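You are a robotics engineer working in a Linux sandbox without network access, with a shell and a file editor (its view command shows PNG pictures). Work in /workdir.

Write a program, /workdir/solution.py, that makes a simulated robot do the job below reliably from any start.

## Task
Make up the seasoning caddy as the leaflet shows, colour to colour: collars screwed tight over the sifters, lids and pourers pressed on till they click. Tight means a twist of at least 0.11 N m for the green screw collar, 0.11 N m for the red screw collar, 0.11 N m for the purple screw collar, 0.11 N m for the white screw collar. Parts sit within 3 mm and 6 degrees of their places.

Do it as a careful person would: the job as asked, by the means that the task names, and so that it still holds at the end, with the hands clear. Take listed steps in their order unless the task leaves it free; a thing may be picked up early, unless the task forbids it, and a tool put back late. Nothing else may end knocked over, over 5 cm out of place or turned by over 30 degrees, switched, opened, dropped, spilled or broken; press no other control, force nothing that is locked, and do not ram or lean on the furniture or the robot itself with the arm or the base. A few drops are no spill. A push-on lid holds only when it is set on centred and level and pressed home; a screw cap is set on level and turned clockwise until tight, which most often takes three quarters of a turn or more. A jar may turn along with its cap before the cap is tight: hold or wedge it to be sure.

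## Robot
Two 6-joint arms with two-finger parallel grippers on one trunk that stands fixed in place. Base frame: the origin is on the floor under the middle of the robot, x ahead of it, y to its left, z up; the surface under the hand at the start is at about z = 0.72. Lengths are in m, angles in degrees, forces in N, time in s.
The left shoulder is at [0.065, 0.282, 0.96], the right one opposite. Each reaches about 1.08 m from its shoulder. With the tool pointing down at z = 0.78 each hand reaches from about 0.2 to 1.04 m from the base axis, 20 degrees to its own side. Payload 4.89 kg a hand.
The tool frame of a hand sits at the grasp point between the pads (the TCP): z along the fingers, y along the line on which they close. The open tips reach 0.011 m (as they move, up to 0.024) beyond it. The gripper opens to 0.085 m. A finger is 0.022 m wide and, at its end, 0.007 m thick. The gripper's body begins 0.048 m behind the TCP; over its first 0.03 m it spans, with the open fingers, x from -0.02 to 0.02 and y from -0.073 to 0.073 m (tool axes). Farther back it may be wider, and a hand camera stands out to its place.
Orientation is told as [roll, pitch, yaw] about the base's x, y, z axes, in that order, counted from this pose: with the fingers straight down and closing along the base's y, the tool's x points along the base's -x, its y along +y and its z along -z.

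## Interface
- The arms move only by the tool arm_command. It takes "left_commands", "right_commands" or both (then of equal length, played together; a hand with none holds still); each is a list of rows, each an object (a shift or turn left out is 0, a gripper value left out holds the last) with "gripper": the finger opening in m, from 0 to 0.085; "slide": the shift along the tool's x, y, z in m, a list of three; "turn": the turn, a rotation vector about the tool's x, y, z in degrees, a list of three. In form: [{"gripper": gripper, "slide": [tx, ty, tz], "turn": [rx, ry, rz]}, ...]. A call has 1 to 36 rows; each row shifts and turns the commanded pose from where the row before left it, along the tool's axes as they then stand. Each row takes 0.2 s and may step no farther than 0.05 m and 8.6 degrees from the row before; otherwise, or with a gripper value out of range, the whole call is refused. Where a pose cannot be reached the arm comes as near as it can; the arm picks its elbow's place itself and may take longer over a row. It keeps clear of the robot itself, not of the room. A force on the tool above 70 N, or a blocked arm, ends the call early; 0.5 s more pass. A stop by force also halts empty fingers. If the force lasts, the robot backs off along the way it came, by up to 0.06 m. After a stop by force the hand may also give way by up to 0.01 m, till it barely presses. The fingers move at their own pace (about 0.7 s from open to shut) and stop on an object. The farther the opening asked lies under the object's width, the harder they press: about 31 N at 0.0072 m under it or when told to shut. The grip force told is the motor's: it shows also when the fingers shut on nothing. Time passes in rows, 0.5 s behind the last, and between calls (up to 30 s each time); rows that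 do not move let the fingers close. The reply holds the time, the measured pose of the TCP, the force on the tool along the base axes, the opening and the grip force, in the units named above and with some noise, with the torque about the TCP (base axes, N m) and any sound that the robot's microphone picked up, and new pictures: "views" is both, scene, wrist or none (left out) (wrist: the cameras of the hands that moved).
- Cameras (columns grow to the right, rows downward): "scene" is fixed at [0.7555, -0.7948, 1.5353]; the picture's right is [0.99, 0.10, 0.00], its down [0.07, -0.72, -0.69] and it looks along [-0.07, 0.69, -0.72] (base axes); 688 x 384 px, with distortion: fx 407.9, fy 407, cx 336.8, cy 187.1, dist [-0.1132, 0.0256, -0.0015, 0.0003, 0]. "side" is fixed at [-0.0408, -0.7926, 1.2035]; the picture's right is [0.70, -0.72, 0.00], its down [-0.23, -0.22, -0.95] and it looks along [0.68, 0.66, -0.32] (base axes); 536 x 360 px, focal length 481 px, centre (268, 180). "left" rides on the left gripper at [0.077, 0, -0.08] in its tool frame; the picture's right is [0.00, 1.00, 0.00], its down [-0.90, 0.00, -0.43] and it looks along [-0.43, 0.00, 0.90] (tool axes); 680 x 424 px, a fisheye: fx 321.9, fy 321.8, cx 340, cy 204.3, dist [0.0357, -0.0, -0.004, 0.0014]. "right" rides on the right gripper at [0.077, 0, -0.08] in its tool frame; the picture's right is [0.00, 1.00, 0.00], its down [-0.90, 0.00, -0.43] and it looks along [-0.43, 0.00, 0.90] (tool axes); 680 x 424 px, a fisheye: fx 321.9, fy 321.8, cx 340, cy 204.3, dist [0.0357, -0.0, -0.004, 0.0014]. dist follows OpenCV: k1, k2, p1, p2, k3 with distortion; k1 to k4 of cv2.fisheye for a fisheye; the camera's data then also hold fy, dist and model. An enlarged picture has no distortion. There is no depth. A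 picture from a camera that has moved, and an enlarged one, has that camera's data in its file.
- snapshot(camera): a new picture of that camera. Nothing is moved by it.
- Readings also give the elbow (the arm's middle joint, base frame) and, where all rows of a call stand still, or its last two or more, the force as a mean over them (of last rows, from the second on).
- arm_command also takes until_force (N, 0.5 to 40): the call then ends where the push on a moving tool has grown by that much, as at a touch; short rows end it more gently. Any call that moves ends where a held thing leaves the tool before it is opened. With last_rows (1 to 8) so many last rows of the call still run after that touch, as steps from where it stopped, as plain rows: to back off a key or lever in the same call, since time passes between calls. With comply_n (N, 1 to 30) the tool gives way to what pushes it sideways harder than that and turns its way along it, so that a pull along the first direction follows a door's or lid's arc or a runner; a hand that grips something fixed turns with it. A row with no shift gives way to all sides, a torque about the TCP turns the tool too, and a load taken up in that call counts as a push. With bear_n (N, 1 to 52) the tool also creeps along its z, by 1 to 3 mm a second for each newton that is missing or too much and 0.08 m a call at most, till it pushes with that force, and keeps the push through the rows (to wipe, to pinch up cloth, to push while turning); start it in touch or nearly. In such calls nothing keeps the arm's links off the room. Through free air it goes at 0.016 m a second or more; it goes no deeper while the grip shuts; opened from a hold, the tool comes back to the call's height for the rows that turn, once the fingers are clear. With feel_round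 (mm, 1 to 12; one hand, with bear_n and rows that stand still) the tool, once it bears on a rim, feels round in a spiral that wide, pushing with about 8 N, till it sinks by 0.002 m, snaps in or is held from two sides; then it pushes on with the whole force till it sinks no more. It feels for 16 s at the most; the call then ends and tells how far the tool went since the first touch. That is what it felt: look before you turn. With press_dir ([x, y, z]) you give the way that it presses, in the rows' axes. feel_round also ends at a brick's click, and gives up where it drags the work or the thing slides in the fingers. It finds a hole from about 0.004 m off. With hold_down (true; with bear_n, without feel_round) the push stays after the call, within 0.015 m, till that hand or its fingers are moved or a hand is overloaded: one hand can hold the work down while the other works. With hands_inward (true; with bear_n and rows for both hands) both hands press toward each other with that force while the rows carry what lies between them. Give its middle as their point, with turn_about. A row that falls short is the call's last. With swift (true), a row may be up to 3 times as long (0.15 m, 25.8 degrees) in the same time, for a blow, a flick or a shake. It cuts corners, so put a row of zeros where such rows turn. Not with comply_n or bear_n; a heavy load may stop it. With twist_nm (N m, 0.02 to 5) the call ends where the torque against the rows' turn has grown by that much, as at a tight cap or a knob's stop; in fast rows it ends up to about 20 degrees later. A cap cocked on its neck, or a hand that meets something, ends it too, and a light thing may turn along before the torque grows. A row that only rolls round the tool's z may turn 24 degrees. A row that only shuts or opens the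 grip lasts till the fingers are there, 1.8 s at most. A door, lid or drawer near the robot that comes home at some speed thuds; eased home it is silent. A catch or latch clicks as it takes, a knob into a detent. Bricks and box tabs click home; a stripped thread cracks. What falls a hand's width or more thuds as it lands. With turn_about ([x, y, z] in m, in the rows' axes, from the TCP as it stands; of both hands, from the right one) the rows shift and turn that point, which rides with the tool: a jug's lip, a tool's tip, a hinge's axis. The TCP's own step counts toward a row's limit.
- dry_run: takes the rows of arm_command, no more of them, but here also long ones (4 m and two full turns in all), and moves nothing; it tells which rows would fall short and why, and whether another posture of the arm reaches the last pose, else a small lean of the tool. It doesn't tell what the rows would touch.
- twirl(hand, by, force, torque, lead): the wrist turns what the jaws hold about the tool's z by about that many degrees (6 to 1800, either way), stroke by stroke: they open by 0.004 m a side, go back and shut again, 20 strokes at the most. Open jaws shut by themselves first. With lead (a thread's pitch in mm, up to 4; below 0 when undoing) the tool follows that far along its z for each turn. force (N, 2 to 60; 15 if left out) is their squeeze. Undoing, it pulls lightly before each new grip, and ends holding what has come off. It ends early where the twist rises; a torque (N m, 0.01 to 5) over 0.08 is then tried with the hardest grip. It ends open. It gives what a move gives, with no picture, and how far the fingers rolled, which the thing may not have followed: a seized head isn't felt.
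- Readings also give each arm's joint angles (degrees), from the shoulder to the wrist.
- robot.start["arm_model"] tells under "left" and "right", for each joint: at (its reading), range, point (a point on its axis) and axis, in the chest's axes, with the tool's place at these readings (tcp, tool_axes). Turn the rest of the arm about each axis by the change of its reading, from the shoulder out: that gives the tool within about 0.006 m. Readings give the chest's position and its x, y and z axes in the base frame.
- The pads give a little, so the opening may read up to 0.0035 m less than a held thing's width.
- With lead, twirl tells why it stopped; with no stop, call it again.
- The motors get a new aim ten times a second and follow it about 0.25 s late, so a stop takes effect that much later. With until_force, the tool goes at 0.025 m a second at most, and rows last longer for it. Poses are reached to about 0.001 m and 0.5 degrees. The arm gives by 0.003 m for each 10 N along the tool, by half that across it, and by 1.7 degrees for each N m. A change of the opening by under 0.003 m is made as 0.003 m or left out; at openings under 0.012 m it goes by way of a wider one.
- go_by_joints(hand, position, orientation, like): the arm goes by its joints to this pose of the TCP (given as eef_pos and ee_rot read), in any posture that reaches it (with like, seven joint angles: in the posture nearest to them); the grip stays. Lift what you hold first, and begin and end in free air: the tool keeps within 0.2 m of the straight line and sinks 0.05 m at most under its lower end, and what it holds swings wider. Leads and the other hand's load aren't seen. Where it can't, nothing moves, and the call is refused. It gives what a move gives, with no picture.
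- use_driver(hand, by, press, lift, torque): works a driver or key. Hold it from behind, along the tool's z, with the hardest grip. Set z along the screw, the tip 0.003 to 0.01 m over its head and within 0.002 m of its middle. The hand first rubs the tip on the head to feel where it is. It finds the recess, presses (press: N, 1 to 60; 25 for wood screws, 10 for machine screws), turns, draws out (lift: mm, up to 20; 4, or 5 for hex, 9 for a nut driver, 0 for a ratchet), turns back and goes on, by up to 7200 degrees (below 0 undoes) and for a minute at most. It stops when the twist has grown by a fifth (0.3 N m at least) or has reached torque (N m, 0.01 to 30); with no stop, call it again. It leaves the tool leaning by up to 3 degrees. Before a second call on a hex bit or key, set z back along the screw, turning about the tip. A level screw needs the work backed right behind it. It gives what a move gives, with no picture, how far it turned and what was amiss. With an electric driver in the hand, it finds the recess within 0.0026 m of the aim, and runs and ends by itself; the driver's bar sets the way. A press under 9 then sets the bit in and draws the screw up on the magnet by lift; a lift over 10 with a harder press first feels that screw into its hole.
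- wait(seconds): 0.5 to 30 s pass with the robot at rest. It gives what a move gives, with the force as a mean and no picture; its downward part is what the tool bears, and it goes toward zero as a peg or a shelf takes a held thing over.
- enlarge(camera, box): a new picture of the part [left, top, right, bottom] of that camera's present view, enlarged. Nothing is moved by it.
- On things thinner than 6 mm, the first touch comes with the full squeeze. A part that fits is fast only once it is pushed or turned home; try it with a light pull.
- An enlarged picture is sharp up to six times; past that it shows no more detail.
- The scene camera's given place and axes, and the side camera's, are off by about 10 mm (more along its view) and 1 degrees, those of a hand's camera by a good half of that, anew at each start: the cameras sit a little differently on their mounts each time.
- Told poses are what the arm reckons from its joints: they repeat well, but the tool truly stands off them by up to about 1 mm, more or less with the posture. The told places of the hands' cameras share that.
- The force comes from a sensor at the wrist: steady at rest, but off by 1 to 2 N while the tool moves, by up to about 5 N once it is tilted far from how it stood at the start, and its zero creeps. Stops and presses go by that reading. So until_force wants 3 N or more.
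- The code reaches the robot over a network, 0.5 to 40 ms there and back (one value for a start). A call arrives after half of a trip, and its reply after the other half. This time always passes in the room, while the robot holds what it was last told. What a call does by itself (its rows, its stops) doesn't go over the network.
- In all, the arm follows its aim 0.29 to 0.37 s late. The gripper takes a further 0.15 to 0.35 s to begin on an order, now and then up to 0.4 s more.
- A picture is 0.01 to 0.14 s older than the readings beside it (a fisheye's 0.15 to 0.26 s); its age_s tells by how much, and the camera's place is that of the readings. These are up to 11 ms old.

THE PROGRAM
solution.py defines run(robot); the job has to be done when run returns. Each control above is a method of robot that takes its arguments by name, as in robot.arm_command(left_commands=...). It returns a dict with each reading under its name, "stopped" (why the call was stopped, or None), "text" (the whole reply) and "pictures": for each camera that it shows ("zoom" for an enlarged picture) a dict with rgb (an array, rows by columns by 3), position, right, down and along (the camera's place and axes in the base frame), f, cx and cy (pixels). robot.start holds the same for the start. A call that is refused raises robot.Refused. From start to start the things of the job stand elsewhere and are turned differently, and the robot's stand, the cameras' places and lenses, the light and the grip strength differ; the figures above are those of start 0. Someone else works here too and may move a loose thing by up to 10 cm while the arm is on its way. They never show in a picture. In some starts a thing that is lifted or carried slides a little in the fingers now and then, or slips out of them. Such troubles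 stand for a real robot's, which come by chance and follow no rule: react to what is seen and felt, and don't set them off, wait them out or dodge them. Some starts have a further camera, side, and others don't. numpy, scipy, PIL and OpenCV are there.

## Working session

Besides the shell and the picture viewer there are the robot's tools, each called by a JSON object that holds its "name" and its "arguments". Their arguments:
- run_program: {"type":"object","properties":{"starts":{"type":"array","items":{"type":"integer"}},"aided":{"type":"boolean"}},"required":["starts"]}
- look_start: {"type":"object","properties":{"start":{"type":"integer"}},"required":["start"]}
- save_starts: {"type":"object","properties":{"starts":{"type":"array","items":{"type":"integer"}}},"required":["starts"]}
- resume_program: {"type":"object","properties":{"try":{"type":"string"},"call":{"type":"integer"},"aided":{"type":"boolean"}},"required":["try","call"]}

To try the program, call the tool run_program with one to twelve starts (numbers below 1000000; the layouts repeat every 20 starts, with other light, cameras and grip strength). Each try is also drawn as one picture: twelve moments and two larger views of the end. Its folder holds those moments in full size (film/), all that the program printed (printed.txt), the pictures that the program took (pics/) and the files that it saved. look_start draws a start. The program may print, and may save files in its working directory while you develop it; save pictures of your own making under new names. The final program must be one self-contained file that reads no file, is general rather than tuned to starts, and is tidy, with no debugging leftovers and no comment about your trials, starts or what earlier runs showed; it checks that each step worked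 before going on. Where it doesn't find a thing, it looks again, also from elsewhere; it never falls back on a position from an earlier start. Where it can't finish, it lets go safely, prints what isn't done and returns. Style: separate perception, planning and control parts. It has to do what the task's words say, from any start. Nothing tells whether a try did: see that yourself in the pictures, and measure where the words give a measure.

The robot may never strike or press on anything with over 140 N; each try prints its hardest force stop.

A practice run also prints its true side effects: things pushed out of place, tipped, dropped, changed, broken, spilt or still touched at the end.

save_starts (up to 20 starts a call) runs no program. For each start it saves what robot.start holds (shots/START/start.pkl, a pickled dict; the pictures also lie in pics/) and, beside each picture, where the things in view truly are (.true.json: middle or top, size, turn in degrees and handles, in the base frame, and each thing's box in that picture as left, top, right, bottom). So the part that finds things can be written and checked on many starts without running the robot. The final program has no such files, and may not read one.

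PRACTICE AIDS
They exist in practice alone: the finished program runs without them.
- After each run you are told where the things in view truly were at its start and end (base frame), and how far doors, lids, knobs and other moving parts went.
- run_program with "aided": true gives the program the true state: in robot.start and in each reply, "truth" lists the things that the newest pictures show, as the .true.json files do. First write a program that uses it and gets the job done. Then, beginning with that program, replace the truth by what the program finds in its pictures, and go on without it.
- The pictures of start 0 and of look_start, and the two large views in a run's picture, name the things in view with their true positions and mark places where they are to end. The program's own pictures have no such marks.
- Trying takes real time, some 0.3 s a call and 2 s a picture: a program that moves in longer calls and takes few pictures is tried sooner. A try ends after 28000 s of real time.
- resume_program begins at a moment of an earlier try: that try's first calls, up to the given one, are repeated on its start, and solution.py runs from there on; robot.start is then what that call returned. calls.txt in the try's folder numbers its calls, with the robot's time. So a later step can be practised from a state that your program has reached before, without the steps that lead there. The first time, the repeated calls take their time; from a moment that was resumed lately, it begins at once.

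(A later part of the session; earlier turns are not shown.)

```bash
cd /workdir; cat src/75_handle.py src/80_seat.py src/90_job.py
```

```text
# ======================================================================================================================
# The job: picking up and putting down
# ======================================================================================================================

def take(cell, arm, thing, grasp):
    """Looks at the part from close by, lowers the open fingers round it, grips it and lifts it a little."""
    grip = grasp.inverse() @ thing.pose
    above = UP * (thing.outline()[:, 2].max() + HOVER - grasp.p[2])
    arm.set_opening(clear_opening(thing))
    cell.travel(arm, grasp.shifted(above))
    confirm(cell.scene, arm, thing)
    grasp = thing.pose @ grip.inverse()
    arm.move(grasp.shifted(above - UP * 0.02))
    if arm.feel_toward(grasp, 5):
        raise Missing(thing)
    confirm(cell.scene, arm, thing)
    arm.move(thing.pose @ grip.inverse())
    arm.close_on(thing)
    cell.scene.loose.remove(thing)
    arm.rise(arm.pose.p[2] + 0.015)


def resting_place(cell, arm, pitch):
    """The tool pose that sets the held part on a free spot, pitched by this much and handy for the worker; or None."""
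    scene, part, worker = cell.scene, arm.held, cell.worker
    attitude = part.at(arm.pose.nudged((0, 0, 0, 0, pitch, 0)) @ part.pose).settled()

    def handy(thing):
        if scene.clearance(thing.outline()) < 0.012:
            return False
        if thing.attitude == UPRIGHT or thing.attitude not in thing.shape.attitudes:
            return True
        return any(roomiest(scene, worker.chain, grasps[::3], open_hand(thing), None)
                   for grasps, _ in rolling_grasps(thing))

    for spot in free_spots(scene, {arm.chain, worker.chain}):
        rests = [part.resting(spot, turn("z", angle) @ attitude) for angle in np.radians(np.arange(0, 360, 20))]
        tool = cell.choose(arm, [setting_down(part, rest) for rest in rests if handy(rest)], open_hand(part))
        if tool:
            return tool
    return None


def touch_down(cell, arm, pitch):
    """Lowers the held part on a free spot. Returns the pose that it should have, and how far above that it touched."""
    part = arm.held
    tool = resting_place(cell, arm, pitch) or resting_place(cell, arm, 0.0)
    if tool is None:
        raise Setback(f"no room to put the {part} down")
    rest = tool @ part.pose
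    cell.travel(arm, tool.shifted(UP * 0.04))
    if seen_in_hand(arm):
        tool = rest @ part.pose.inverse()
    arm.move(tool.shifted(UP * 0.025))
    arm.feel_toward(tool.shifted(-UP * 0.004), 4, row=0.003)
    if not arm.gripping():
        raise Setback(f"the {part} has left the fingers")
    return rest, arm.pose.p[2] - tool.p[2]


def put_down(cell, arm, pitch=0.0):
    """Sets the held part on the table, pitched by this much if there is room for that.

    If it touches too early, it is tried elsewhere; the same touch there means that it hangs lower in the fingers.
    """
    scene = cell.scene
    rest, early = touch_down(cell, arm, pitch)
    if early > 0.012:
        scene.unhandy += [rest.p] * 3
        rest, again = touch_down(cell, arm, 0.0)
        if again > 0.012 and abs(again - early) > 0.003:
            raise Setback(f"the {arm.held} did not come down on the table")
    part = arm.release()
    part = part.resting(part.middle[:2], rest.R)
    scene.take_in([part])
    arm.rise_over(part)
    if part.attitude not in part.shape.attitudes:
        look_round(cell, part)


def bring(cell, thing):
    """Moves a part a step nearer to standing where the worker can take it from straight above."""
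    arms = sorted(cell.arms, key=lambda arm: level_gap(arm.chain.base, thing.middle))
    for ways, arm in itertools.product(ways_to_bring(thing), arms):
        for grasps, pitch in ways:
            grasp = cell.choose(arm, grasps, open_hand(thing), thing.middle)
            if grasp:
                take(cell, arm, thing, grasp)
                seen_in_hand(arm)
                if not pitch:
                    cell.scene.unhandy.append(thing.middle)
                put_down(cell, arm, pitch)
                return
    raise Missing(thing)


def pick_up(cell, kind, colour):
    """Ends with the part for this place held upright in the worker's hand."""
    for _ in range(6):
        thing = find(cell, kind, colour)
        grasps = standing_grasps(thing, 0) if thing.attitude == UPRIGHT else []
        grasp = cell.choose(cell.worker, grasps, open_hand(thing), thing.middle)
        if grasp:
            take(cell, cell.worker, thing, grasp)
            check_hold(cell.worker)
            return
        bring(cell, thing)
    raise Setback(f"the {thing} cannot be brought within reach")


# ======================================================================================================================
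# The job: putting the parts in their places
# ======================================================================================================================

TIGHTENING_TORQUE = 0.25  # N m; a good margin over the twist that counts as tight
TWIRL_OPENING = 0.07
TOUCHING_FORCE, LEVELLING_FORCE, PRESSING_FORCE = 4, 8, 35
PUSH_ON = ("lid", "pourer")
LANDINGS = {  # the force of the first touch in its place, and how high over its seat a part may stand then
    "jar": (6, 0.008), "cruet": (6, 0.008), "sifter": (4, 0.0045), "collar": (4, THREAD_TRAVEL + 0.003),
    "lid": (4, 0.0035), "pourer": (4, 0.008)}
RETOUCHES = [np.zeros(3)] + [0.0007 * turn("z", angle)[:, 0] for angle in np.radians((0, 180, 60, 240, 120, 300))]
PRESSING_OPENINGS = {"sifter": 0.024, "collar": 0.029, "lid": 0.016, "pourer": 0.014}  # fingertips on its flat top


def screwing_hand():
    """Points over the room that the hand sweeps as it screws."""
    points = hand_points(TWIRL_OPENING)
    return np.concatenate([points @ turn("z", angle).T for angle in np.radians((-90, -45, 0, 45, 90))])


def line_up(cell, colour):
    """Brings the held part level and exactly over its place, just short of touching. Returns the pose to end in."""
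    arm, scene = cell.worker, cell.scene
    part = arm.held
    goal = scene.place_of(part.kind, colour)
    options = [goal.nudged((0, 0, 0, 0, 0, angle)) @ part.pose.inverse() for angle in fitting_turns(part)]
    tool = cell.choose(arm, options, screwing_hand() if part.kind == "collar" else open_hand(part), goal.p)
    if tool is None:
        raise BadHold(f"no room to set the {part} in its place")
    turned = goal.inverse() @ tool @ part.pose
    rim = TABLE + CADDY_HEIGHT
    if part.kind in BASE_OF:
        rim = scene.seated_thing(BASE_OF[part.kind], colour).outline()[:, 2].max()

    def tool_at(foot):
        end = scene.place_of(part.kind, colour) @ turned
        return end.shifted(UP * (foot - end.p[2])) @ part.pose.inverse()

    cell.travel(arm, tool_at(max(rim + HOVER, CARRY_HEIGHT + 0.005)))
    track_caddy(scene, arm)
    arm.move(tool_at(rim + HOVER))
    check_hold(arm)
    if part.kind in BASE_OF and not measure_seated(scene, arm, BASE_OF[part.kind], colour):
        cell.done.discard((BASE_OF[part.kind], colour))
        raise BadHold(f"the place for the {part} is not seen clearly")
    arm.move(tool_at(rim + 0.007), pace=0.5)
    check_hold(arm)
    arm.move(tool_at(rim + 0.004))
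    return tool_at(scene.place_of(part.kind, colour).p[2])


def lower_into(arm, end):
    """Lowers the held part until it rests in its place. Where it meets the rim, it is tried a hair to the side."""
    force, highest = LANDINGS[arm.held.kind]
    rise = UP * (arm.aim.p[2] - end.p[2])
    for aside in RETOUCHES:
        arm.move(end.shifted(aside + rise))
        if not (arm.feel_toward(end.shifted(aside - UP * 0.004), force, row=0.002) and arm.gripping()):
            break
        if arm.pose.p[2] - end.p[2] < highest:
            return
    raise BadHold(f"the {arm.held} did not go into its place")


def set_on(cell, colour):
    """Sets the held part on its place, presses it if it is to click, and lets go of it."""
    arm, scene = cell.worker, cell.scene
    kind = arm.held.kind
    arm.clicked = False
    lower_into(arm, line_up(cell, colour))
    scene.seat(kind, colour, arm.load()[0].pose)
    if kind in PUSH_ON:
        arm.feel_toward(arm.aim.shifted(-UP * 0.013), 15, row=0.001)
    part = arm.release()
    if kind != "collar":
        arm.rise_over(part)


def over_seated(cell, kind, colour, body, twist):
    """A tool pose with which to come down on the middle of a seated part's top."""
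    thing = cell.scene.seated_thing(kind, colour)
    top = thing.pose.p + UP * (thing.length + fingertip(0.02))
    poses = [hand_pose(top, yaw) for yaw in np.radians(np.arange(0, 360, 20))]
    ranked = roomiest(cell.scene, cell.worker.chain, poses, body, top, twist)
    if not ranked:
        raise Setback(f"no room over the {thing}")
    return ranked[0]


def hover_over(cell, kind, colour, twist):
    arm = cell.worker
    cell.travel(arm, over_seated(cell, kind, colour, arm.body(), twist).shifted(UP * 0.07))
    track_caddy(cell.scene, arm)


def check_seated(cell, kind, colour):
    """Makes sure by eye that a part is in its place, from other sides too if the first look does not show it."""
    for twist in (None, *np.radians((80, -80, 0))):
        if twist is not None:
            hover_over(cell, kind, colour, twist)
        if measure_seated(cell.scene, cell.worker, kind, colour):
            return
    raise Missing(cell.scene.unseat(kind, colour))


def press_top(cell, kind, colour, force):
    """Presses on a seated part with the fingertips, but only lightly if it stands too high to be in its place.

    Returns how far its top stands above where it should.
    """
    arm = cell.worker
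    opening = PRESSING_OPENINGS[kind]
    tool = over_seated(cell, kind, colour, hand_points(opening), arm.twist)
    tool = tool.shifted(UP * (fingertip(opening) - fingertip(0.02)))
    arm.set_opening(opening)
    arm.move(tool.shifted(UP * (arm.pose.p[2] - tool.p[2])))
    arm.move(tool.shifted(UP * 0.022))
    touched = arm.feel_toward(tool.shifted(-UP * 0.005), TOUCHING_FORCE, row=0.002)
    if not touched or arm.pose.p[2] < tool.p[2] - 0.003:
        arm.rise(tool.p[2] + 0.05)
        raise Missing(cell.scene.unseat(kind, colour))
    if force > TOUCHING_FORCE:
        landed = arm.pose.p[2] - tool.p[2] < LANDINGS[kind][1]
        arm.feel_toward(tool.shifted(-UP * 0.022), force if landed else LEVELLING_FORCE, row=0.001)
    proud = arm.pose.p[2] - tool.p[2]
    arm.rise(tool.p[2] + 0.05)
    return proud


def level_out(cell, kind, colour):
    """Presses on a part that may be cocked in its place. If it still stands high, it is to be set on anew."""
    proud = press_top(cell, kind, colour, PRESSING_FORCE if kind in PUSH_ON else LEVELLING_FORCE)
    if proud > LANDINGS[kind][1]:
        cell.scene.loosen(kind, colour, proud)
        raise Setback(f"the {kind} for the {colour} place sits badly")


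def press_home(cell, kind, colour):
    """Presses a lid or pourer harder, with the fingertips, if it has not clicked yet."""
    arm = cell.worker
    check_seated(cell, kind, colour)
    if not arm.clicked:
        proud = press_top(cell, kind, colour, PRESSING_FORCE)
        if not arm.clicked and proud > 0.0005:
            cell.scene.loosen(kind, colour, proud)
            raise Setback(f"the {colour} {kind} did not click")


def round_collar(cell, colour, raised):
    """Brings the open fingers down round a seated collar, upright and with room to screw. Returns the collar."""
    arm = cell.worker
    collar = cell.scene.seated_thing("collar", colour)
    collar.pose = collar.pose.shifted(UP * raised)
    grasps = roomiest(cell.scene, arm.chain, standing_grasps(collar, 0), screwing_hand(), collar.middle, arm.twist)
    if not grasps:
        raise Setback(f"no room for the fingers round the {collar}")
    arm.set_opening(clear_opening(collar))
    arm.move(grasps[0].shifted(UP * (arm.pose.p[2] - grasps[0].p[2])))
    if arm.feel_toward(grasps[0], 5):
        raise Setback(f"the fingers do not go round the {collar}")
    return collar


def square_up(cell, colour):
    """Turns a jar back by its collar where tightening has left it askew in its pocket."""
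    arm = cell.worker
    for _ in range(3):
        skew = jar_skew(cell.scene, arm, colour)
        if skew is None or abs(skew) < np.radians(2):
            return
        arm.close_on(round_collar(cell, colour, 0.0))
        arm.move(Pose(arm.aim.p, turn("z", -skew) @ arm.aim.R), pace=0.1)
        arm.rise_over(arm.release())


def screw_tight(cell, kind, colour):
    """Screws a collar down until the twist is reached and it sits at full depth; else unscrews it for a fresh start."""
    arm = cell.worker
    proud = THREAD_TRAVEL
    for _ in range(3):
        collar = round_collar(cell, colour, proud)
        tight = arm.twirl(1260, TIGHTENING_TORQUE)
        arm.rise_over(collar)
        proud = press_top(cell, kind, colour, TOUCHING_FORCE)
        if tight and proud < 0.0015:
            check_seated(cell, kind, colour)
            square_up(cell, colour)
            return
    round_collar(cell, colour, proud)
    arm.twirl(-1080, 4 * TIGHTENING_TORQUE)
    arm.set_opening(TWIRL_OPENING)
    cell.scene.loosen(kind, colour, THREAD_TRAVEL)
    raise Setback(f"the {colour} collar did not screw down")


FINISHING = {"jar": check_seated, "sifter": check_seated, "collar": screw_tight,
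             "lid": press_home, "cruet": check_seated, "pourer": press_home}


# ======================================================================================================================
# The job: its steps in order, and what to do when one fails
# ======================================================================================================================

PLACES = [(kind, colour) for kind in STEPS for colour in SHAPES["jar" if kind == "sifter" else kind].colours]
ATTEMPT_TWISTS = np.radians((0, 0, 60, -60, 30, -30, 100, -100))


def recover(cell, setback, kind, colour):
    """Frees the hands where need be, and gets what is known of the scene in line with what is there.

    A part that has slipped out right over its place is taken to lie there, until it is felt for and looked at.
    """
    scene = cell.scene
    lost = [setback.thing] if isinstance(setback, Missing) else []
    for arm in cell.arms:
        if arm.held and not arm.gripping():
            part = arm.release()
            lost.append(part)
            place = scene.place_of(kind, colour)
            if part.fits(kind, colour) and level_gap(part.middle, place.p) < 0.015:
                scene.seat(kind, colour, Pose(place.p, part.pose.R))
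    for thing in lost:
        scene.write_off(thing)
    if isinstance(setback, CaddyMoved):
        find_caddy(cell)
    if isinstance(setback, Blocked) and not lost:
        scene.unhandy += [setback.point] * 3
        look_round(cell, Thing(kind, colour, Pose(setback.point)))
    for arm in cell.arms:
        ready = arm is cell.worker and arm.held and arm.held.kind == kind and arm.held.pose.R[2, 2] < -0.97
        if arm.held and (isinstance(setback, BadHold) or not ready):
            put_down(cell, arm)
    for thing in lost:
        look_round(cell, thing)


def work_on(cell, kind, colour):
    """Takes the part for a place from wherever it has got to until it is fast there."""
    if (kind, colour) in cell.scene.seated:
        hover_over(cell, kind, colour, cell.twist)
        if kind in BASE_OF:
            level_out(cell, kind, colour)
    else:
        if cell.worker.held is None:
            pick_up(cell, kind, colour)
        set_on(cell, colour)
    FINISHING[kind](cell, kind, colour)
    cell.done.add((kind, colour))


def still_to_do(cell):
    return [place for place in PLACES if place not in cell.done]


def assemble(cell):
    """Works on the first place that is not done, again and again; each place gets so many attempts."""
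    twists = {place: list(ATTEMPT_TWISTS) for place in PLACES}
    setback = None
    while still_to_do(cell):
        place = still_to_do(cell)[0]
        if not twists[place]:
            raise Stuck(f"every attempt at the {place[1]} place's {place[0]} has failed")
        cell.twist = twists[place].pop(0)
        try:
            if setback:
                recover(cell, setback, *place)
            work_on(cell, *place)
            setback = None
        except Setback as trouble:
            setback = trouble
            print(f"Trying again: {setback}.")


def empty_hand(cell, arm):
    """Puts down what an arm still holds: on a free spot, or failing that on whatever is under it."""
    try:
        if arm.held and arm.gripping():
            put_down(cell, arm)
    except Setback:
        for part in arm.load():
            arm.feel_toward(arm.aim.shifted(UP * (TABLE - part.outline()[:, 2].min())), 4)
    if arm.held:
        arm.release()


def withdraw(cell):
    """Takes both hands out of the way, empty."""
    for arm in cell.arms:
        try:
            empty_hand(cell, arm)
            cell.park(arm)
        except Setback as trouble:
            print(f"The {arm.hand} arm could not withdraw: {trouble}.")


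def run(robot):
    cell = Cell(robot)
    try:
        first_survey(cell)
        assemble(cell)
    except Stuck as trouble:
        print(f"Giving up: {trouble}.")
    withdraw(cell)
    left = ", ".join(f"{kind} ({colour})" for kind, colour in still_to_do(cell))
    print(f"Not done: {left}." if left else "The caddy is made up.")
```

```bash
cd /workdir; cat src/50_plan.py
```

```text
# ======================================================================================================================
# Planning: reach, clearance, grasps and paths
# ======================================================================================================================

POINTING_DOWN = np.diag([-1.0, 1.0, -1.0])
CARRY_HEIGHT = TABLE + 0.145  # above the tallest loose part, wherever that may have been put
LOW_CARRY_HEIGHT = TABLE + 0.04  # above the small parts, so that a slip does little harm
LOW_CARRY_BERTH = 0.05  # from tall things
CADDY_BERTH = 0.15  # from where the caddy was last seen, on the way to it with a part
FINGER_GAP = 0.004  # between an open finger and the part
TIP_HEIGHTS = {"jar": 0.040, "cruet": 0.062, "sifter": 0.0065, "collar": 0.003, "lid": 0.0028, "pourer": 0.004}
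LYING_GRIPS = {"jar": 0.035, "cruet": 0.055, "sifter": 0.0095, "collar": 0.0125, "lid": 0.0113, "pourer": 0.013}
ROLLING_LEANS = np.radians((55, -35))  # a quarter turn apart; both keep the hand and its camera off the table


def hand_pose(position, yaw, pitch=0.0):
    """The tool pointing down, leant by pitch about its closing axis, then turned by yaw."""
    return Pose(np.asarray(position, float), turn("z", yaw) @ turn("y", pitch) @ POINTING_DOWN)


class Kinematics:
    """One arm's joint chain, built from the robot's own model."""

    def __init__(self, model, chest):
        used = [i for i, axis in enumerate(model["axis"]) if np.linalg.norm(axis) > 0.5]
        self.axes = unit(np.array(model["axis"])[used] @ chest.R.T)
        self.points = chest.to_world(np.array(model["point"])[used])
        self.home = np.radians(model["at"])[used]
        self.limits = np.radians(model["range"])[used].T
        tool_axes = Rotation.from_matrix(np.array(model["tool_axes"]).T).as_matrix()
        self.tool = chest @ Pose(np.array(model["tcp"]), tool_axes)
        self.base = self.points[0]
        self.home_bearing = self.bearing(self.tool.p)

    def bearing(self, point):
        return np.arctan2(point[1] - self.base[1], point[0] - self.base[0])

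    def forward(self, joints):
        """The tool's pose, and a point on each joint's axis with that axis."""
        turns = Rotation.from_rotvec(self.axes * (joints - self.home)[:, None]).as_matrix()
        frame, points, axes = Pose(np.zeros(3)), [], []
        for R, point, axis in zip(turns, self.points, self.axes):
            points.append(frame.to_world(point))
            axes.append(frame.R @ axis)
            frame = frame @ Pose(point - R @ point, R)
        return frame @ self.tool, np.array(points), np.array(axes)

    def solve(self, pose, spare):
        """Joint angles that put the tool at the pose in the arm's usual posture, or None.

        They keep off the ends of their ranges: well with a spare of 1, not at all with 0.
        """
        joints = self.home.copy()
        swing = self.bearing(pose.p) - self.home_bearing
        joints[0] += swing * self.axes[0, 2]
        joints[-1] += wrap(pose.yaw - self.tool.yaw - swing) * np.sign(self.axes[-1, 2])
        for _ in range(25):
            tool, points, axes = self.forward(joints)
            error = np.concatenate([pose.p - tool.p, 0.3 * Rotation.from_matrix(pose.R @ tool.R.T).as_rotvec()])
            if np.linalg.norm(error) < 3e-4:
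                joints[-1] = wrap(joints[-1])
                low, high = self.limits + spare * np.radians([[10, 8, 18, 10, 10, 8], [-10, -8, -8, -10, -10, -8]])
                inside = (joints > low).all() and (joints < high).all()
                return joints if inside and np.sin(joints[4]) * np.sin(self.home[4]) > 0.3 + 0.1 * spare else None
            slopes = np.vstack([np.cross(axes, tool.p - points).T, 0.3 * axes.T])
            step = slopes.T @ np.linalg.solve(slopes @ slopes.T + 1e-4 * np.eye(6), error)
            joints += step * min(1.0, 0.4 / abs(step).max())
        return None

    def wrist_yaw(self, pose):
        """The tool's yaw, counted so that going from one such yaw to another keeps the last joint in its range."""
        reach = np.linalg.norm((pose.p - self.base)[:2])
        offset = self.axes[1] @ (self.tool.p - self.base)
        middle = self.bearing(pose.p) - np.arcsin(np.clip(offset / reach, -1, 1))
        return middle + wrap(pose.yaw - middle)

    def link_points(self, joints):
        """Points along the middle of the forearm and the wrist."""
        points = self.forward(joints)[1]
        return np.concatenate([np.linspace(points[i], points[i + 1], 6) for i in (2, 3, 4)])


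def hand_points(opening):
    """Points all over the hand's surface, in the tool frame."""
    clouds = []
    for index, (low, high) in enumerate(hand_boxes(opening)):
        spacing = 0.006 if index < 4 else 0.014
        counts = np.ceil((high - low) / spacing).astype(int) + 1
        cells = np.array(list(itertools.product(*map(range, counts))))
        clouds.append(low + (high - low) * cells[((cells == 0) | (cells == counts - 1)).any(1)] / (counts - 1))
    return np.concatenate(clouds)


class Scene:
    """What is known to be where: the caddy with the parts seated in it, the loose parts and the leaflet."""

    def __init__(self, caddy, leaflet):
        self.caddy, self.leaflet = caddy, leaflet
        self.loose = []
        self.seated = {}  # (kind, colour of the pocket) -> pose in the caddy's frame
        self.lost = []  # parts as they were last known before they fell or were missed
        self.spots = []
        self.unhandy = []  # places from which a part had to be shifted before it could be worked on
        self.span = (-LEAFLET_HALF_WIDTH, LEAFLET_HALF_WIDTH)  # how far to either side of the leaflet parts were seen

    def seated_thing(self, kind, colour):
        return Thing(kind, colour if kind != "sifter" else "grey", self.caddy @ self.seated[kind, colour])

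    def seated_things(self):
        return [self.seated_thing(*place) for place in self.seated]

    def place_of(self, kind, colour):
        """Where a part is to end."""
        if kind not in BASE_OF:
            return pocket_pose(self.caddy, colour)
        return self.seated_thing(BASE_OF[kind], colour).pose.shifted(UP * SEAT_HEIGHTS[kind])

    def take_in(self, found):
        """Adds newly seen loose parts. Each replaces what was thought to lie at its place, unless that is far surer."""
        for thing in found:
            rivals = [other for other in self.loose if thing.crowds(other, 0.03)]
            if all(str(other) == str(thing) or other.score < thing.score + 0.3 for other in rivals):
                self.loose = [thing] + [other for other in self.loose if other not in rivals]
        asides = [*self.span, *(self.leaflet.to_local(thing.middle)[1] for thing in found)]
        self.span = min(asides), max(asides)

    def seat(self, kind, colour, pose):
        """Notes a part as standing level in its place, at this pose as seen from above."""
        seat = Pose.flat(*pose.p[:2], self.place_of(kind, colour).p[2], pose.yaw)
        self.seated[kind, colour] = self.caddy.inverse() @ seat

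    def unseat(self, kind, colour):
        """Counts a part as no longer in its place, and returns it as it was thought to stand there."""
        thing = self.seated_thing(kind, colour)
        del self.seated[kind, colour]
        return thing

    def loosen(self, kind, colour, proud):
        """Counts a part that sits badly in its place as a loose one that rests there, this far above its seat."""
        thing = self.unseat(kind, colour)
        self.loose.append(Thing(kind, thing.colour, thing.pose.shifted(UP * proud), 2.0))

    def write_off(self, thing):
        """Counts a part as lost, and doubts whatever is seen in its place later."""
        self.loose = [other for other in self.loose if other is not thing]
        self.lost.append(thing)

    def doubts(self, thing):
        """How often a part of this kind has been written off at this one's place."""
        return sum(other.kind == thing.kind and np.linalg.norm(other.middle - thing.middle) < 0.02
                   for other in self.lost)

    def likeliest(self, kind, colour):
        """The loose part that is most surely of this kind and fits this colour, or None."""
        def sureness(thing):
            return thing.score - 0.3 * self.doubts(thing) - max(np.linalg.norm(thing.middle - self.caddy.p) - 0.3, 0)

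        return max((thing for thing in self.loose if thing.fits(kind, colour)), key=sureness, default=None)

    def mark_spots(self, plan, bareness):
        """Notes where parts can be put down: where some lie now, and on bare table within the span that they cover."""
        sure = np.array([thing.middle for thing in self.loose if thing.score > 0.9] + [self.caddy.p])
        span = self.leaflet.to_local(sure)[:, :2]
        places = np.dstack([plan.x, plan.y, np.full_like(plan.x, TABLE)])[::8, ::8][bareness[::8, ::8] > 0.035]
        places = np.concatenate([places, sure[:-1]])
        local = self.leaflet.to_local(places)[:, :2]
        self.spots = list(places[((local > span.min(0) + 0.02) & (local < span.max(0) - 0.02)).all(1), :2])

    def in_front_of(self, thing, eye):
        """The other parts that lie between the eye and this one, as seen from above."""
        reach = level_gap(thing.middle, eye)
        return [other for other in self.loose + self.seated_things()
                if level_gap(other.middle, eye) < reach and 0.01 < level_gap(other.middle, thing.middle) < reach]

    def ruled_out(self, point):
        """Whether no loose part can lie on the table there."""
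        depth, aside, _ = self.leaflet.to_local(point)
        return (depth > LEAFLET_DEPTH or (depth > 0 and abs(aside) < LEAFLET_HALF_WIDTH)
                or (abs(self.caddy.to_local(point)[:2]) < np.add(CADDY_HALF, 0.005)).all())

    def prisms(self, things):
        """Upright obstacles as (pose, half sizes of the core, radius round the core, top)."""
        prisms = [(self.caddy, CADDY_HALF, 0.0, TABLE + CADDY_HEIGHT)]
        for thing in things:
            shape, pose = thing.shape, thing.pose
            top = thing.middle[2] + (shape.height - thing.length / 2) * abs(pose.R[2, 2]) + shape.radius * thing.slant
            if thing.attitude == LYING or thing.leaning:
                flat = Pose.flat(*thing.middle[:2], yaw=thing.heading)
                half_length = thing.length / 2 * thing.slant + shape.radius * abs(pose.R[2, 2])
                prisms.append((flat, (half_length, shape.radius), 0.0, top))
                if thing.kind == "pourer":
                    prisms.append((flat.nudged((0.024, 0, 0, 0, 0, 0)), (0.012, 0), 0.004, top - 0.01))
            elif shape.square:
                prisms += [(pose, (0.02, 0.02), 0.004, top - 0.014), (pose, (0, 0), shape.contours[1][2] + 0.002, top)]
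            elif thing.kind == "pourer":
                prisms += [(pose, (0, 0), shape.radius, pose.p[2] + POURER_CAP), (pose, (0, 0), 0.004, top)]
            else:
                prisms.append((pose, (0, 0), shape.radius, top))
        return prisms

    def clearance(self, points, target=None):
        """The least distance from the points to anything but the table and the parts that stand at the target point.

        What stands to the sides of the job's things is not known, so the table is taken to rise there like a bank.
        """
        things = [thing for thing in self.loose + self.seated_things()
                  if target is None or level_gap(thing.middle, target) > 0.01]
        depth, aside, height = self.leaflet.to_local(points).T
        face = height * np.sin(LEAFLET_LEAN) - depth * np.cos(LEAFLET_LEAN)
        card = np.max([face, -depth, abs(aside) - LEAFLET_HALF_WIDTH, height - LEAFLET_HEIGHT], axis=0)
        bank = np.minimum(np.maximum(self.span[0] - aside, aside - self.span[1]) - 0.045, 0.25)
        least = min(card.min() - 0.003, LEAFLET_DEPTH - depth.max(), (height - bank).min())
        low, high = points.min(0), points.max(0)
        for pose, half, radius, top in self.prisms(things):
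            away = np.maximum(low - pose.p, pose.p - high)[:2].max() - np.hypot(*half) - radius
            if max(away, low[2] - top) < least:
                beyond = abs(pose.to_local(points)[:, :2]) - half
                sideways = np.linalg.norm(np.maximum(beyond, 0), axis=1) + np.minimum(beyond.max(1), 0) - radius
                least = min(least, np.maximum(sideways, points[:, 2] - top).min())
        return least

    def off_caddy(self, points):
        """How far points are from the caddy, as seen from above."""
        return np.linalg.norm(np.maximum(abs(self.caddy.to_local(points)[..., :2]) - CADDY_HALF, 0), axis=-1)

    def off_bottles(self, point):
        """How far a point is from the nearest loose jar or cruet, as seen from above."""
        return min((level_gap(point, thing.middle) - thing.shape.radius for thing in self.loose if thing.shape.square),
                   default=1.0)

    def room_for(self, chain, poses, body, target=None, spare=1.0):
        """The least clearance of the body's points and the arm's links over the tool poses; -1 if out of reach."""
        least = 1.0
        for pose in poses:
            joints = chain.solve(pose, spare)
            if joints is None:
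                return -1.0
            links = self.clearance(chain.link_points(joints), target) - 0.06
            least = min(least, links, self.clearance(pose.to_world(body), target))
        return least


def roomiest(scene, chain, poses, body, target, twist=0.0):
    """These tool poses, each come to from above, as far as there is room: most room first, then the wrist nearest to
    this twist from straight."""
    ranked = []
    for pose in poses:
        lowest = pose.to_world(body)[:, 2].min()
        stops = [pose.shifted(UP * rise) for rise in (max(CARRY_HEIGHT + 0.01 - lowest, 0.07), 0.06, 0.025, 0)]
        room = scene.room_for(chain, stops, body, target) if lowest > TABLE + 0.001 else 0
        if room > 0.002:
            ranked.append((min(room, 0.012) - 0.0012 * abs(wrap(pose.yaw - chain.bearing(pose.p) - twist)), pose))
    return [pose for _, pose in sorted(ranked, key=lambda entry: -entry[0])]


def free_spots(scene, chains):
    """Places at which to put a part down, well within reach and off the trunk: most room first, and well spread."""
    def merit(spot):
        room = scene.clearance(np.array([[*spot, TABLE + 0.005]]))
        strain = sum(max(abs(np.linalg.norm(spot - chain.base[:2]) - 0.55) - 0.12, 0) for chain in chains)
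        strain += max(np.linalg.norm(spot - scene.caddy.p[:2]) - 0.27, 0) + max(0.4 - np.linalg.norm(spot), 0)
        failures = sum(level_gap(spot, place) < 0.04 for place in scene.unhandy)
        return min(room, 0.1) - 0.5 * strain - 0.03 * failures if room > 0.045 else -np.inf

    chosen = []
    for value, spot in sorted(((merit(spot), spot) for spot in scene.spots), key=lambda entry: -entry[0]):
        if value > -np.inf and all(np.linalg.norm(spot - other) > 0.05 for other in chosen):
            chosen.append(spot)
    return chosen[:12]


def grip_width(thing):
    """Where a part that rests like this is taken: an overturned sifter by its plug, all else at its widest."""
    return 2 * (SIFTER_PLUG if (thing.kind, thing.attitude) == ("sifter", OVERTURNED) else thing.shape.radius)


def clear_opening(thing):
    return 2 * (thing.shape.radius + FINGER_GAP)


def open_hand(thing):
    """Points over the hand as it is opened to go round a part."""
    return hand_points(clear_opening(thing))


def fitting_turns(thing):
    """The turns about its own axis that leave a part as good as before."""
    return np.radians(np.arange(0, 360, 90 if thing.shape.square else 15))


def grasp_at(thing, tips, yaw, lean):
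    """The tool pose that has the ends of the fingers at this point once they have closed on the part."""
    tool = hand_pose(tips, yaw, lean)
    return tool.shifted(-fingertip(grip_width(thing)) * tool.R[:, 2])


def standing_grasps(thing, lean):
    """Tool poses that take an upright or overturned part by its sides, leant by this much about the closing axis.

    Where the part itself leans, they lean with it, and only those are kept whose fingers close on the level.
    """
    level = thing.turned_about_middle(thing.settled())
    height = TIP_HEIGHTS[thing.kind] + 0.009 * abs(np.sin(lean)) - thing.length / 2
    yaws = thing.heading + np.array([0, np.pi]) if thing.leaning else thing.pose.yaw + fitting_turns(thing)
    grasps = [grasp_at(thing, thing.middle + turn("z", yaw) @ (-0.007 * np.sin(2 * lean), 0, height), yaw, lean)
              for yaw in yaws]
    return [thing.pose @ level.pose.inverse() @ grasp for grasp in grasps]


def lying_grasp(thing, about, lean):
    """The tool pose that takes a lying part across its axis, turned from its heading and leant by these angles."""
    depth = min(thing.shape.radius - 0.0035 - 0.011 * abs(np.sin(lean)), 0.0066)
    tips = thing.pose.to_world(UP * LYING_GRIPS[thing.kind]) - UP * depth
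    return grasp_at(thing, tips, thing.heading + about, lean)


def rolling_grasps(thing):
    """Grasps, each list with its lean, from which a quarter turn of the hand brings a part nearer to upright."""
    if thing.attitude == LYING:
        return [([lying_grasp(thing, np.pi * (lean < 0), lean)], lean) for lean in ROLLING_LEANS]
    return [(standing_grasps(thing, lean), lean) for lean in ROLLING_LEANS]


def ways_to_bring(thing):
    """Groups of ways to move a part that cannot be taken upright from straight above, best first.

    A way is a list of grasps and how far the hand is to pitch before it puts the part down. A part that is not upright
    is rolled over by a quarter turn; where there is no room for that, it is first laid elsewhere.
    """
    if thing.attitude == LYING:
        shifts = [([lying_grasp(thing, about, lean) for about in (0, np.pi) for lean in np.radians(leans)], 0.0)
                  for leans in ((0,), (20, -20), (40, -35))]
    else:
        shifts = [(standing_grasps(thing, lean), 0.0) for lean in np.radians((0, 15, -15, 30, -30, 42))]
    rolls = [(grasps, -np.sign(lean) * np.pi / 2) for grasps, lean in rolling_grasps(thing)]
    half = len(shifts) // 2
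    return [rolls * (thing.attitude != UPRIGHT), shifts[:half], shifts[half:]]


def setting_down(part, rest):
    """The tool pose that brings a held part to rest; a little higher if the fingers would meet the table first."""
    tool = rest.pose @ part.pose.inverse()
    return tool.shifted(UP * np.clip(TABLE + 0.0012 - tool.to_world(open_hand(part))[:, 2].min(), 0, 0.012))


def glide(chain, start, end):
    """A function from 0..1 to the poses between two, with the wrist turning the way that its range allows."""
    yaws = chain.wrist_yaw(start), chain.wrist_yaw(end)
    leans = [turn("z", -yaw) @ pose.R for yaw, pose in zip(yaws, (start, end))]
    change = Rotation.from_matrix(leans[0].T @ leans[1]).as_rotvec()

    def between(share):
        lean = leans[0] @ Rotation.from_rotvec(share * change).as_matrix()
        return Pose(start.p + share * (end.p - start.p), turn("z", yaws[0] + share * (yaws[1] - yaws[0])) @ lean)

    return between, np.linalg.norm(end.p - start.p), abs(yaws[1] - yaws[0]) + np.linalg.norm(change)


def sampled(chain, corners, shift, angle):
    """Poses along the path through the corners, no farther apart than the shift and the angle."""
    poses = corners[:1]
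    for start, end in zip(corners, corners[1:]):
        between, length, turned = glide(chain, start, end)
        poses += map(between, np.linspace(0, 1, int(max(length / shift, turned / angle)) + 2)[1:])
    return poses


def plain_routes(scene, chain, first, last):
    """Ways across between two poses: straight, bowed away from the trunk, and drawn back from the leaflet."""
    drawn_back = [pose.shifted((min(0, scene.leaflet.p[0] - 0.09 - pose.p[0]), 0, 0)) for pose in (first, last)]
    bow = glide(chain, first, last)[0](0.5)
    bow = bow.shifted((max(0, chain.base[0] + 0.45 - bow.p[0]), 0, 0))
    return [[first, last], [first, bow, last], [first, *drawn_back, last]]


def routes_round_caddy(scene, chain, first, last):
    """The ways by the caddy's corners that keep a load off the open pockets better than the straight one does."""
    def cost(points):
        track = np.concatenate([np.linspace(a, b, 30) for a, b in zip(points, points[1:])])
        return np.linalg.norm(np.diff(track, axis=0), axis=1) @ (1 + 8 * (scene.off_caddy(track[1:]) < 0.025))

    x, y = np.add(CADDY_HALF, 0.04)
    corners = scene.caddy.to_world([(x, y, 0), (x, -y, 0), (-x, -y, 0), (-x, y, 0)])
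    corners[:, 2] = max(first.p[2], last.p[2])
    ways = [[first.p, *corners[(start + step * np.arange(count)) % 4], last.p]
            for start in range(4) for step, count in ((1, 1), (1, 2), (-1, 2))]
    between = glide(chain, first, last)[0]
    routes = []
    for points in sorted((way for way in ways if cost(way) < cost([first.p, last.p]) - 0.1), key=cost)[:4]:
        lengths = np.cumsum(np.linalg.norm(np.diff(points, axis=0), axis=1))
        shares = lengths / lengths[-1]
        routes.append([first] + [Pose(point, between(share).R) for point, share in zip(points[1:], shares)])
    return routes


def begun_low(scene, chain, route, body, height, berth):
    """The route with its beginning brought down to this height, for as long as it stays this far from the caddy and
    nothing tall is near."""
    def lowered(pose):
        return pose.shifted(UP * (height - pose.p[2]))

    def safe(pose):
        return (scene.off_caddy(pose.p) > berth and scene.off_bottles(pose.p) > LOW_CARRY_BERTH
                and scene.room_for(chain, [lowered(pose)], body, spare=0.4) > 0.008)

    if not safe(route[0]):
        return route
    for count in range(1, len(route)):
        leg = sampled(chain, route[count - 1:count + 1], 0.02, 0.2)
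        reached = list(itertools.takewhile(safe, leg))
        if len(reached) < len(leg):
            return [*map(lowered, route[:count] + reached[-1:]), *reached[-1:], *route[count:]]
    return [*map(lowered, route)]


def plan_path(scene, chain, start, end, body, loaded=False):
    """Poses that lead up, across and down to the end pose, no higher than it takes to clear everything; or None."""
    sag = max(pose.p[2] - pose.to_world(body)[:, 2].min() for pose in (start, end))
    most, best = -0.003, None
    for height in CARRY_HEIGHT + sag + np.arange(0, 0.16, 0.03):
        first, last = (pose.shifted(UP * max(0, height - pose.p[2])) for pose in (start, end))
        needed = np.clip(scene.room_for(chain, [first, last], body, spare=0.4) - 0.002, 0.004, 0.02)
        routes = routes_round_caddy(scene, chain, first, last) if loaded else []
        for route in routes + plain_routes(scene, chain, first, last):
            surplus = scene.room_for(chain, sampled(chain, route, 0.025, 0.25), body, spare=0.4) - needed
            if surplus > most:
                most, best = surplus, route
            if most >= 0:
                break
        if most >= 0:
            break
    low = LOW_CARRY_HEIGHT + sag
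    berth = LOW_CARRY_BERTH if scene.off_caddy(end.p) else CADDY_BERTH
    if best and loaded and start.p[2] < low:
        best = begun_low(scene, chain, best, body, low, berth)
    if best and loaded and end.p[2] < low + 0.02 < best[-1].p[2]:
        best = begun_low(scene, chain, best[::-1], body, low, berth)[::-1]
    return best and best + [end]
```

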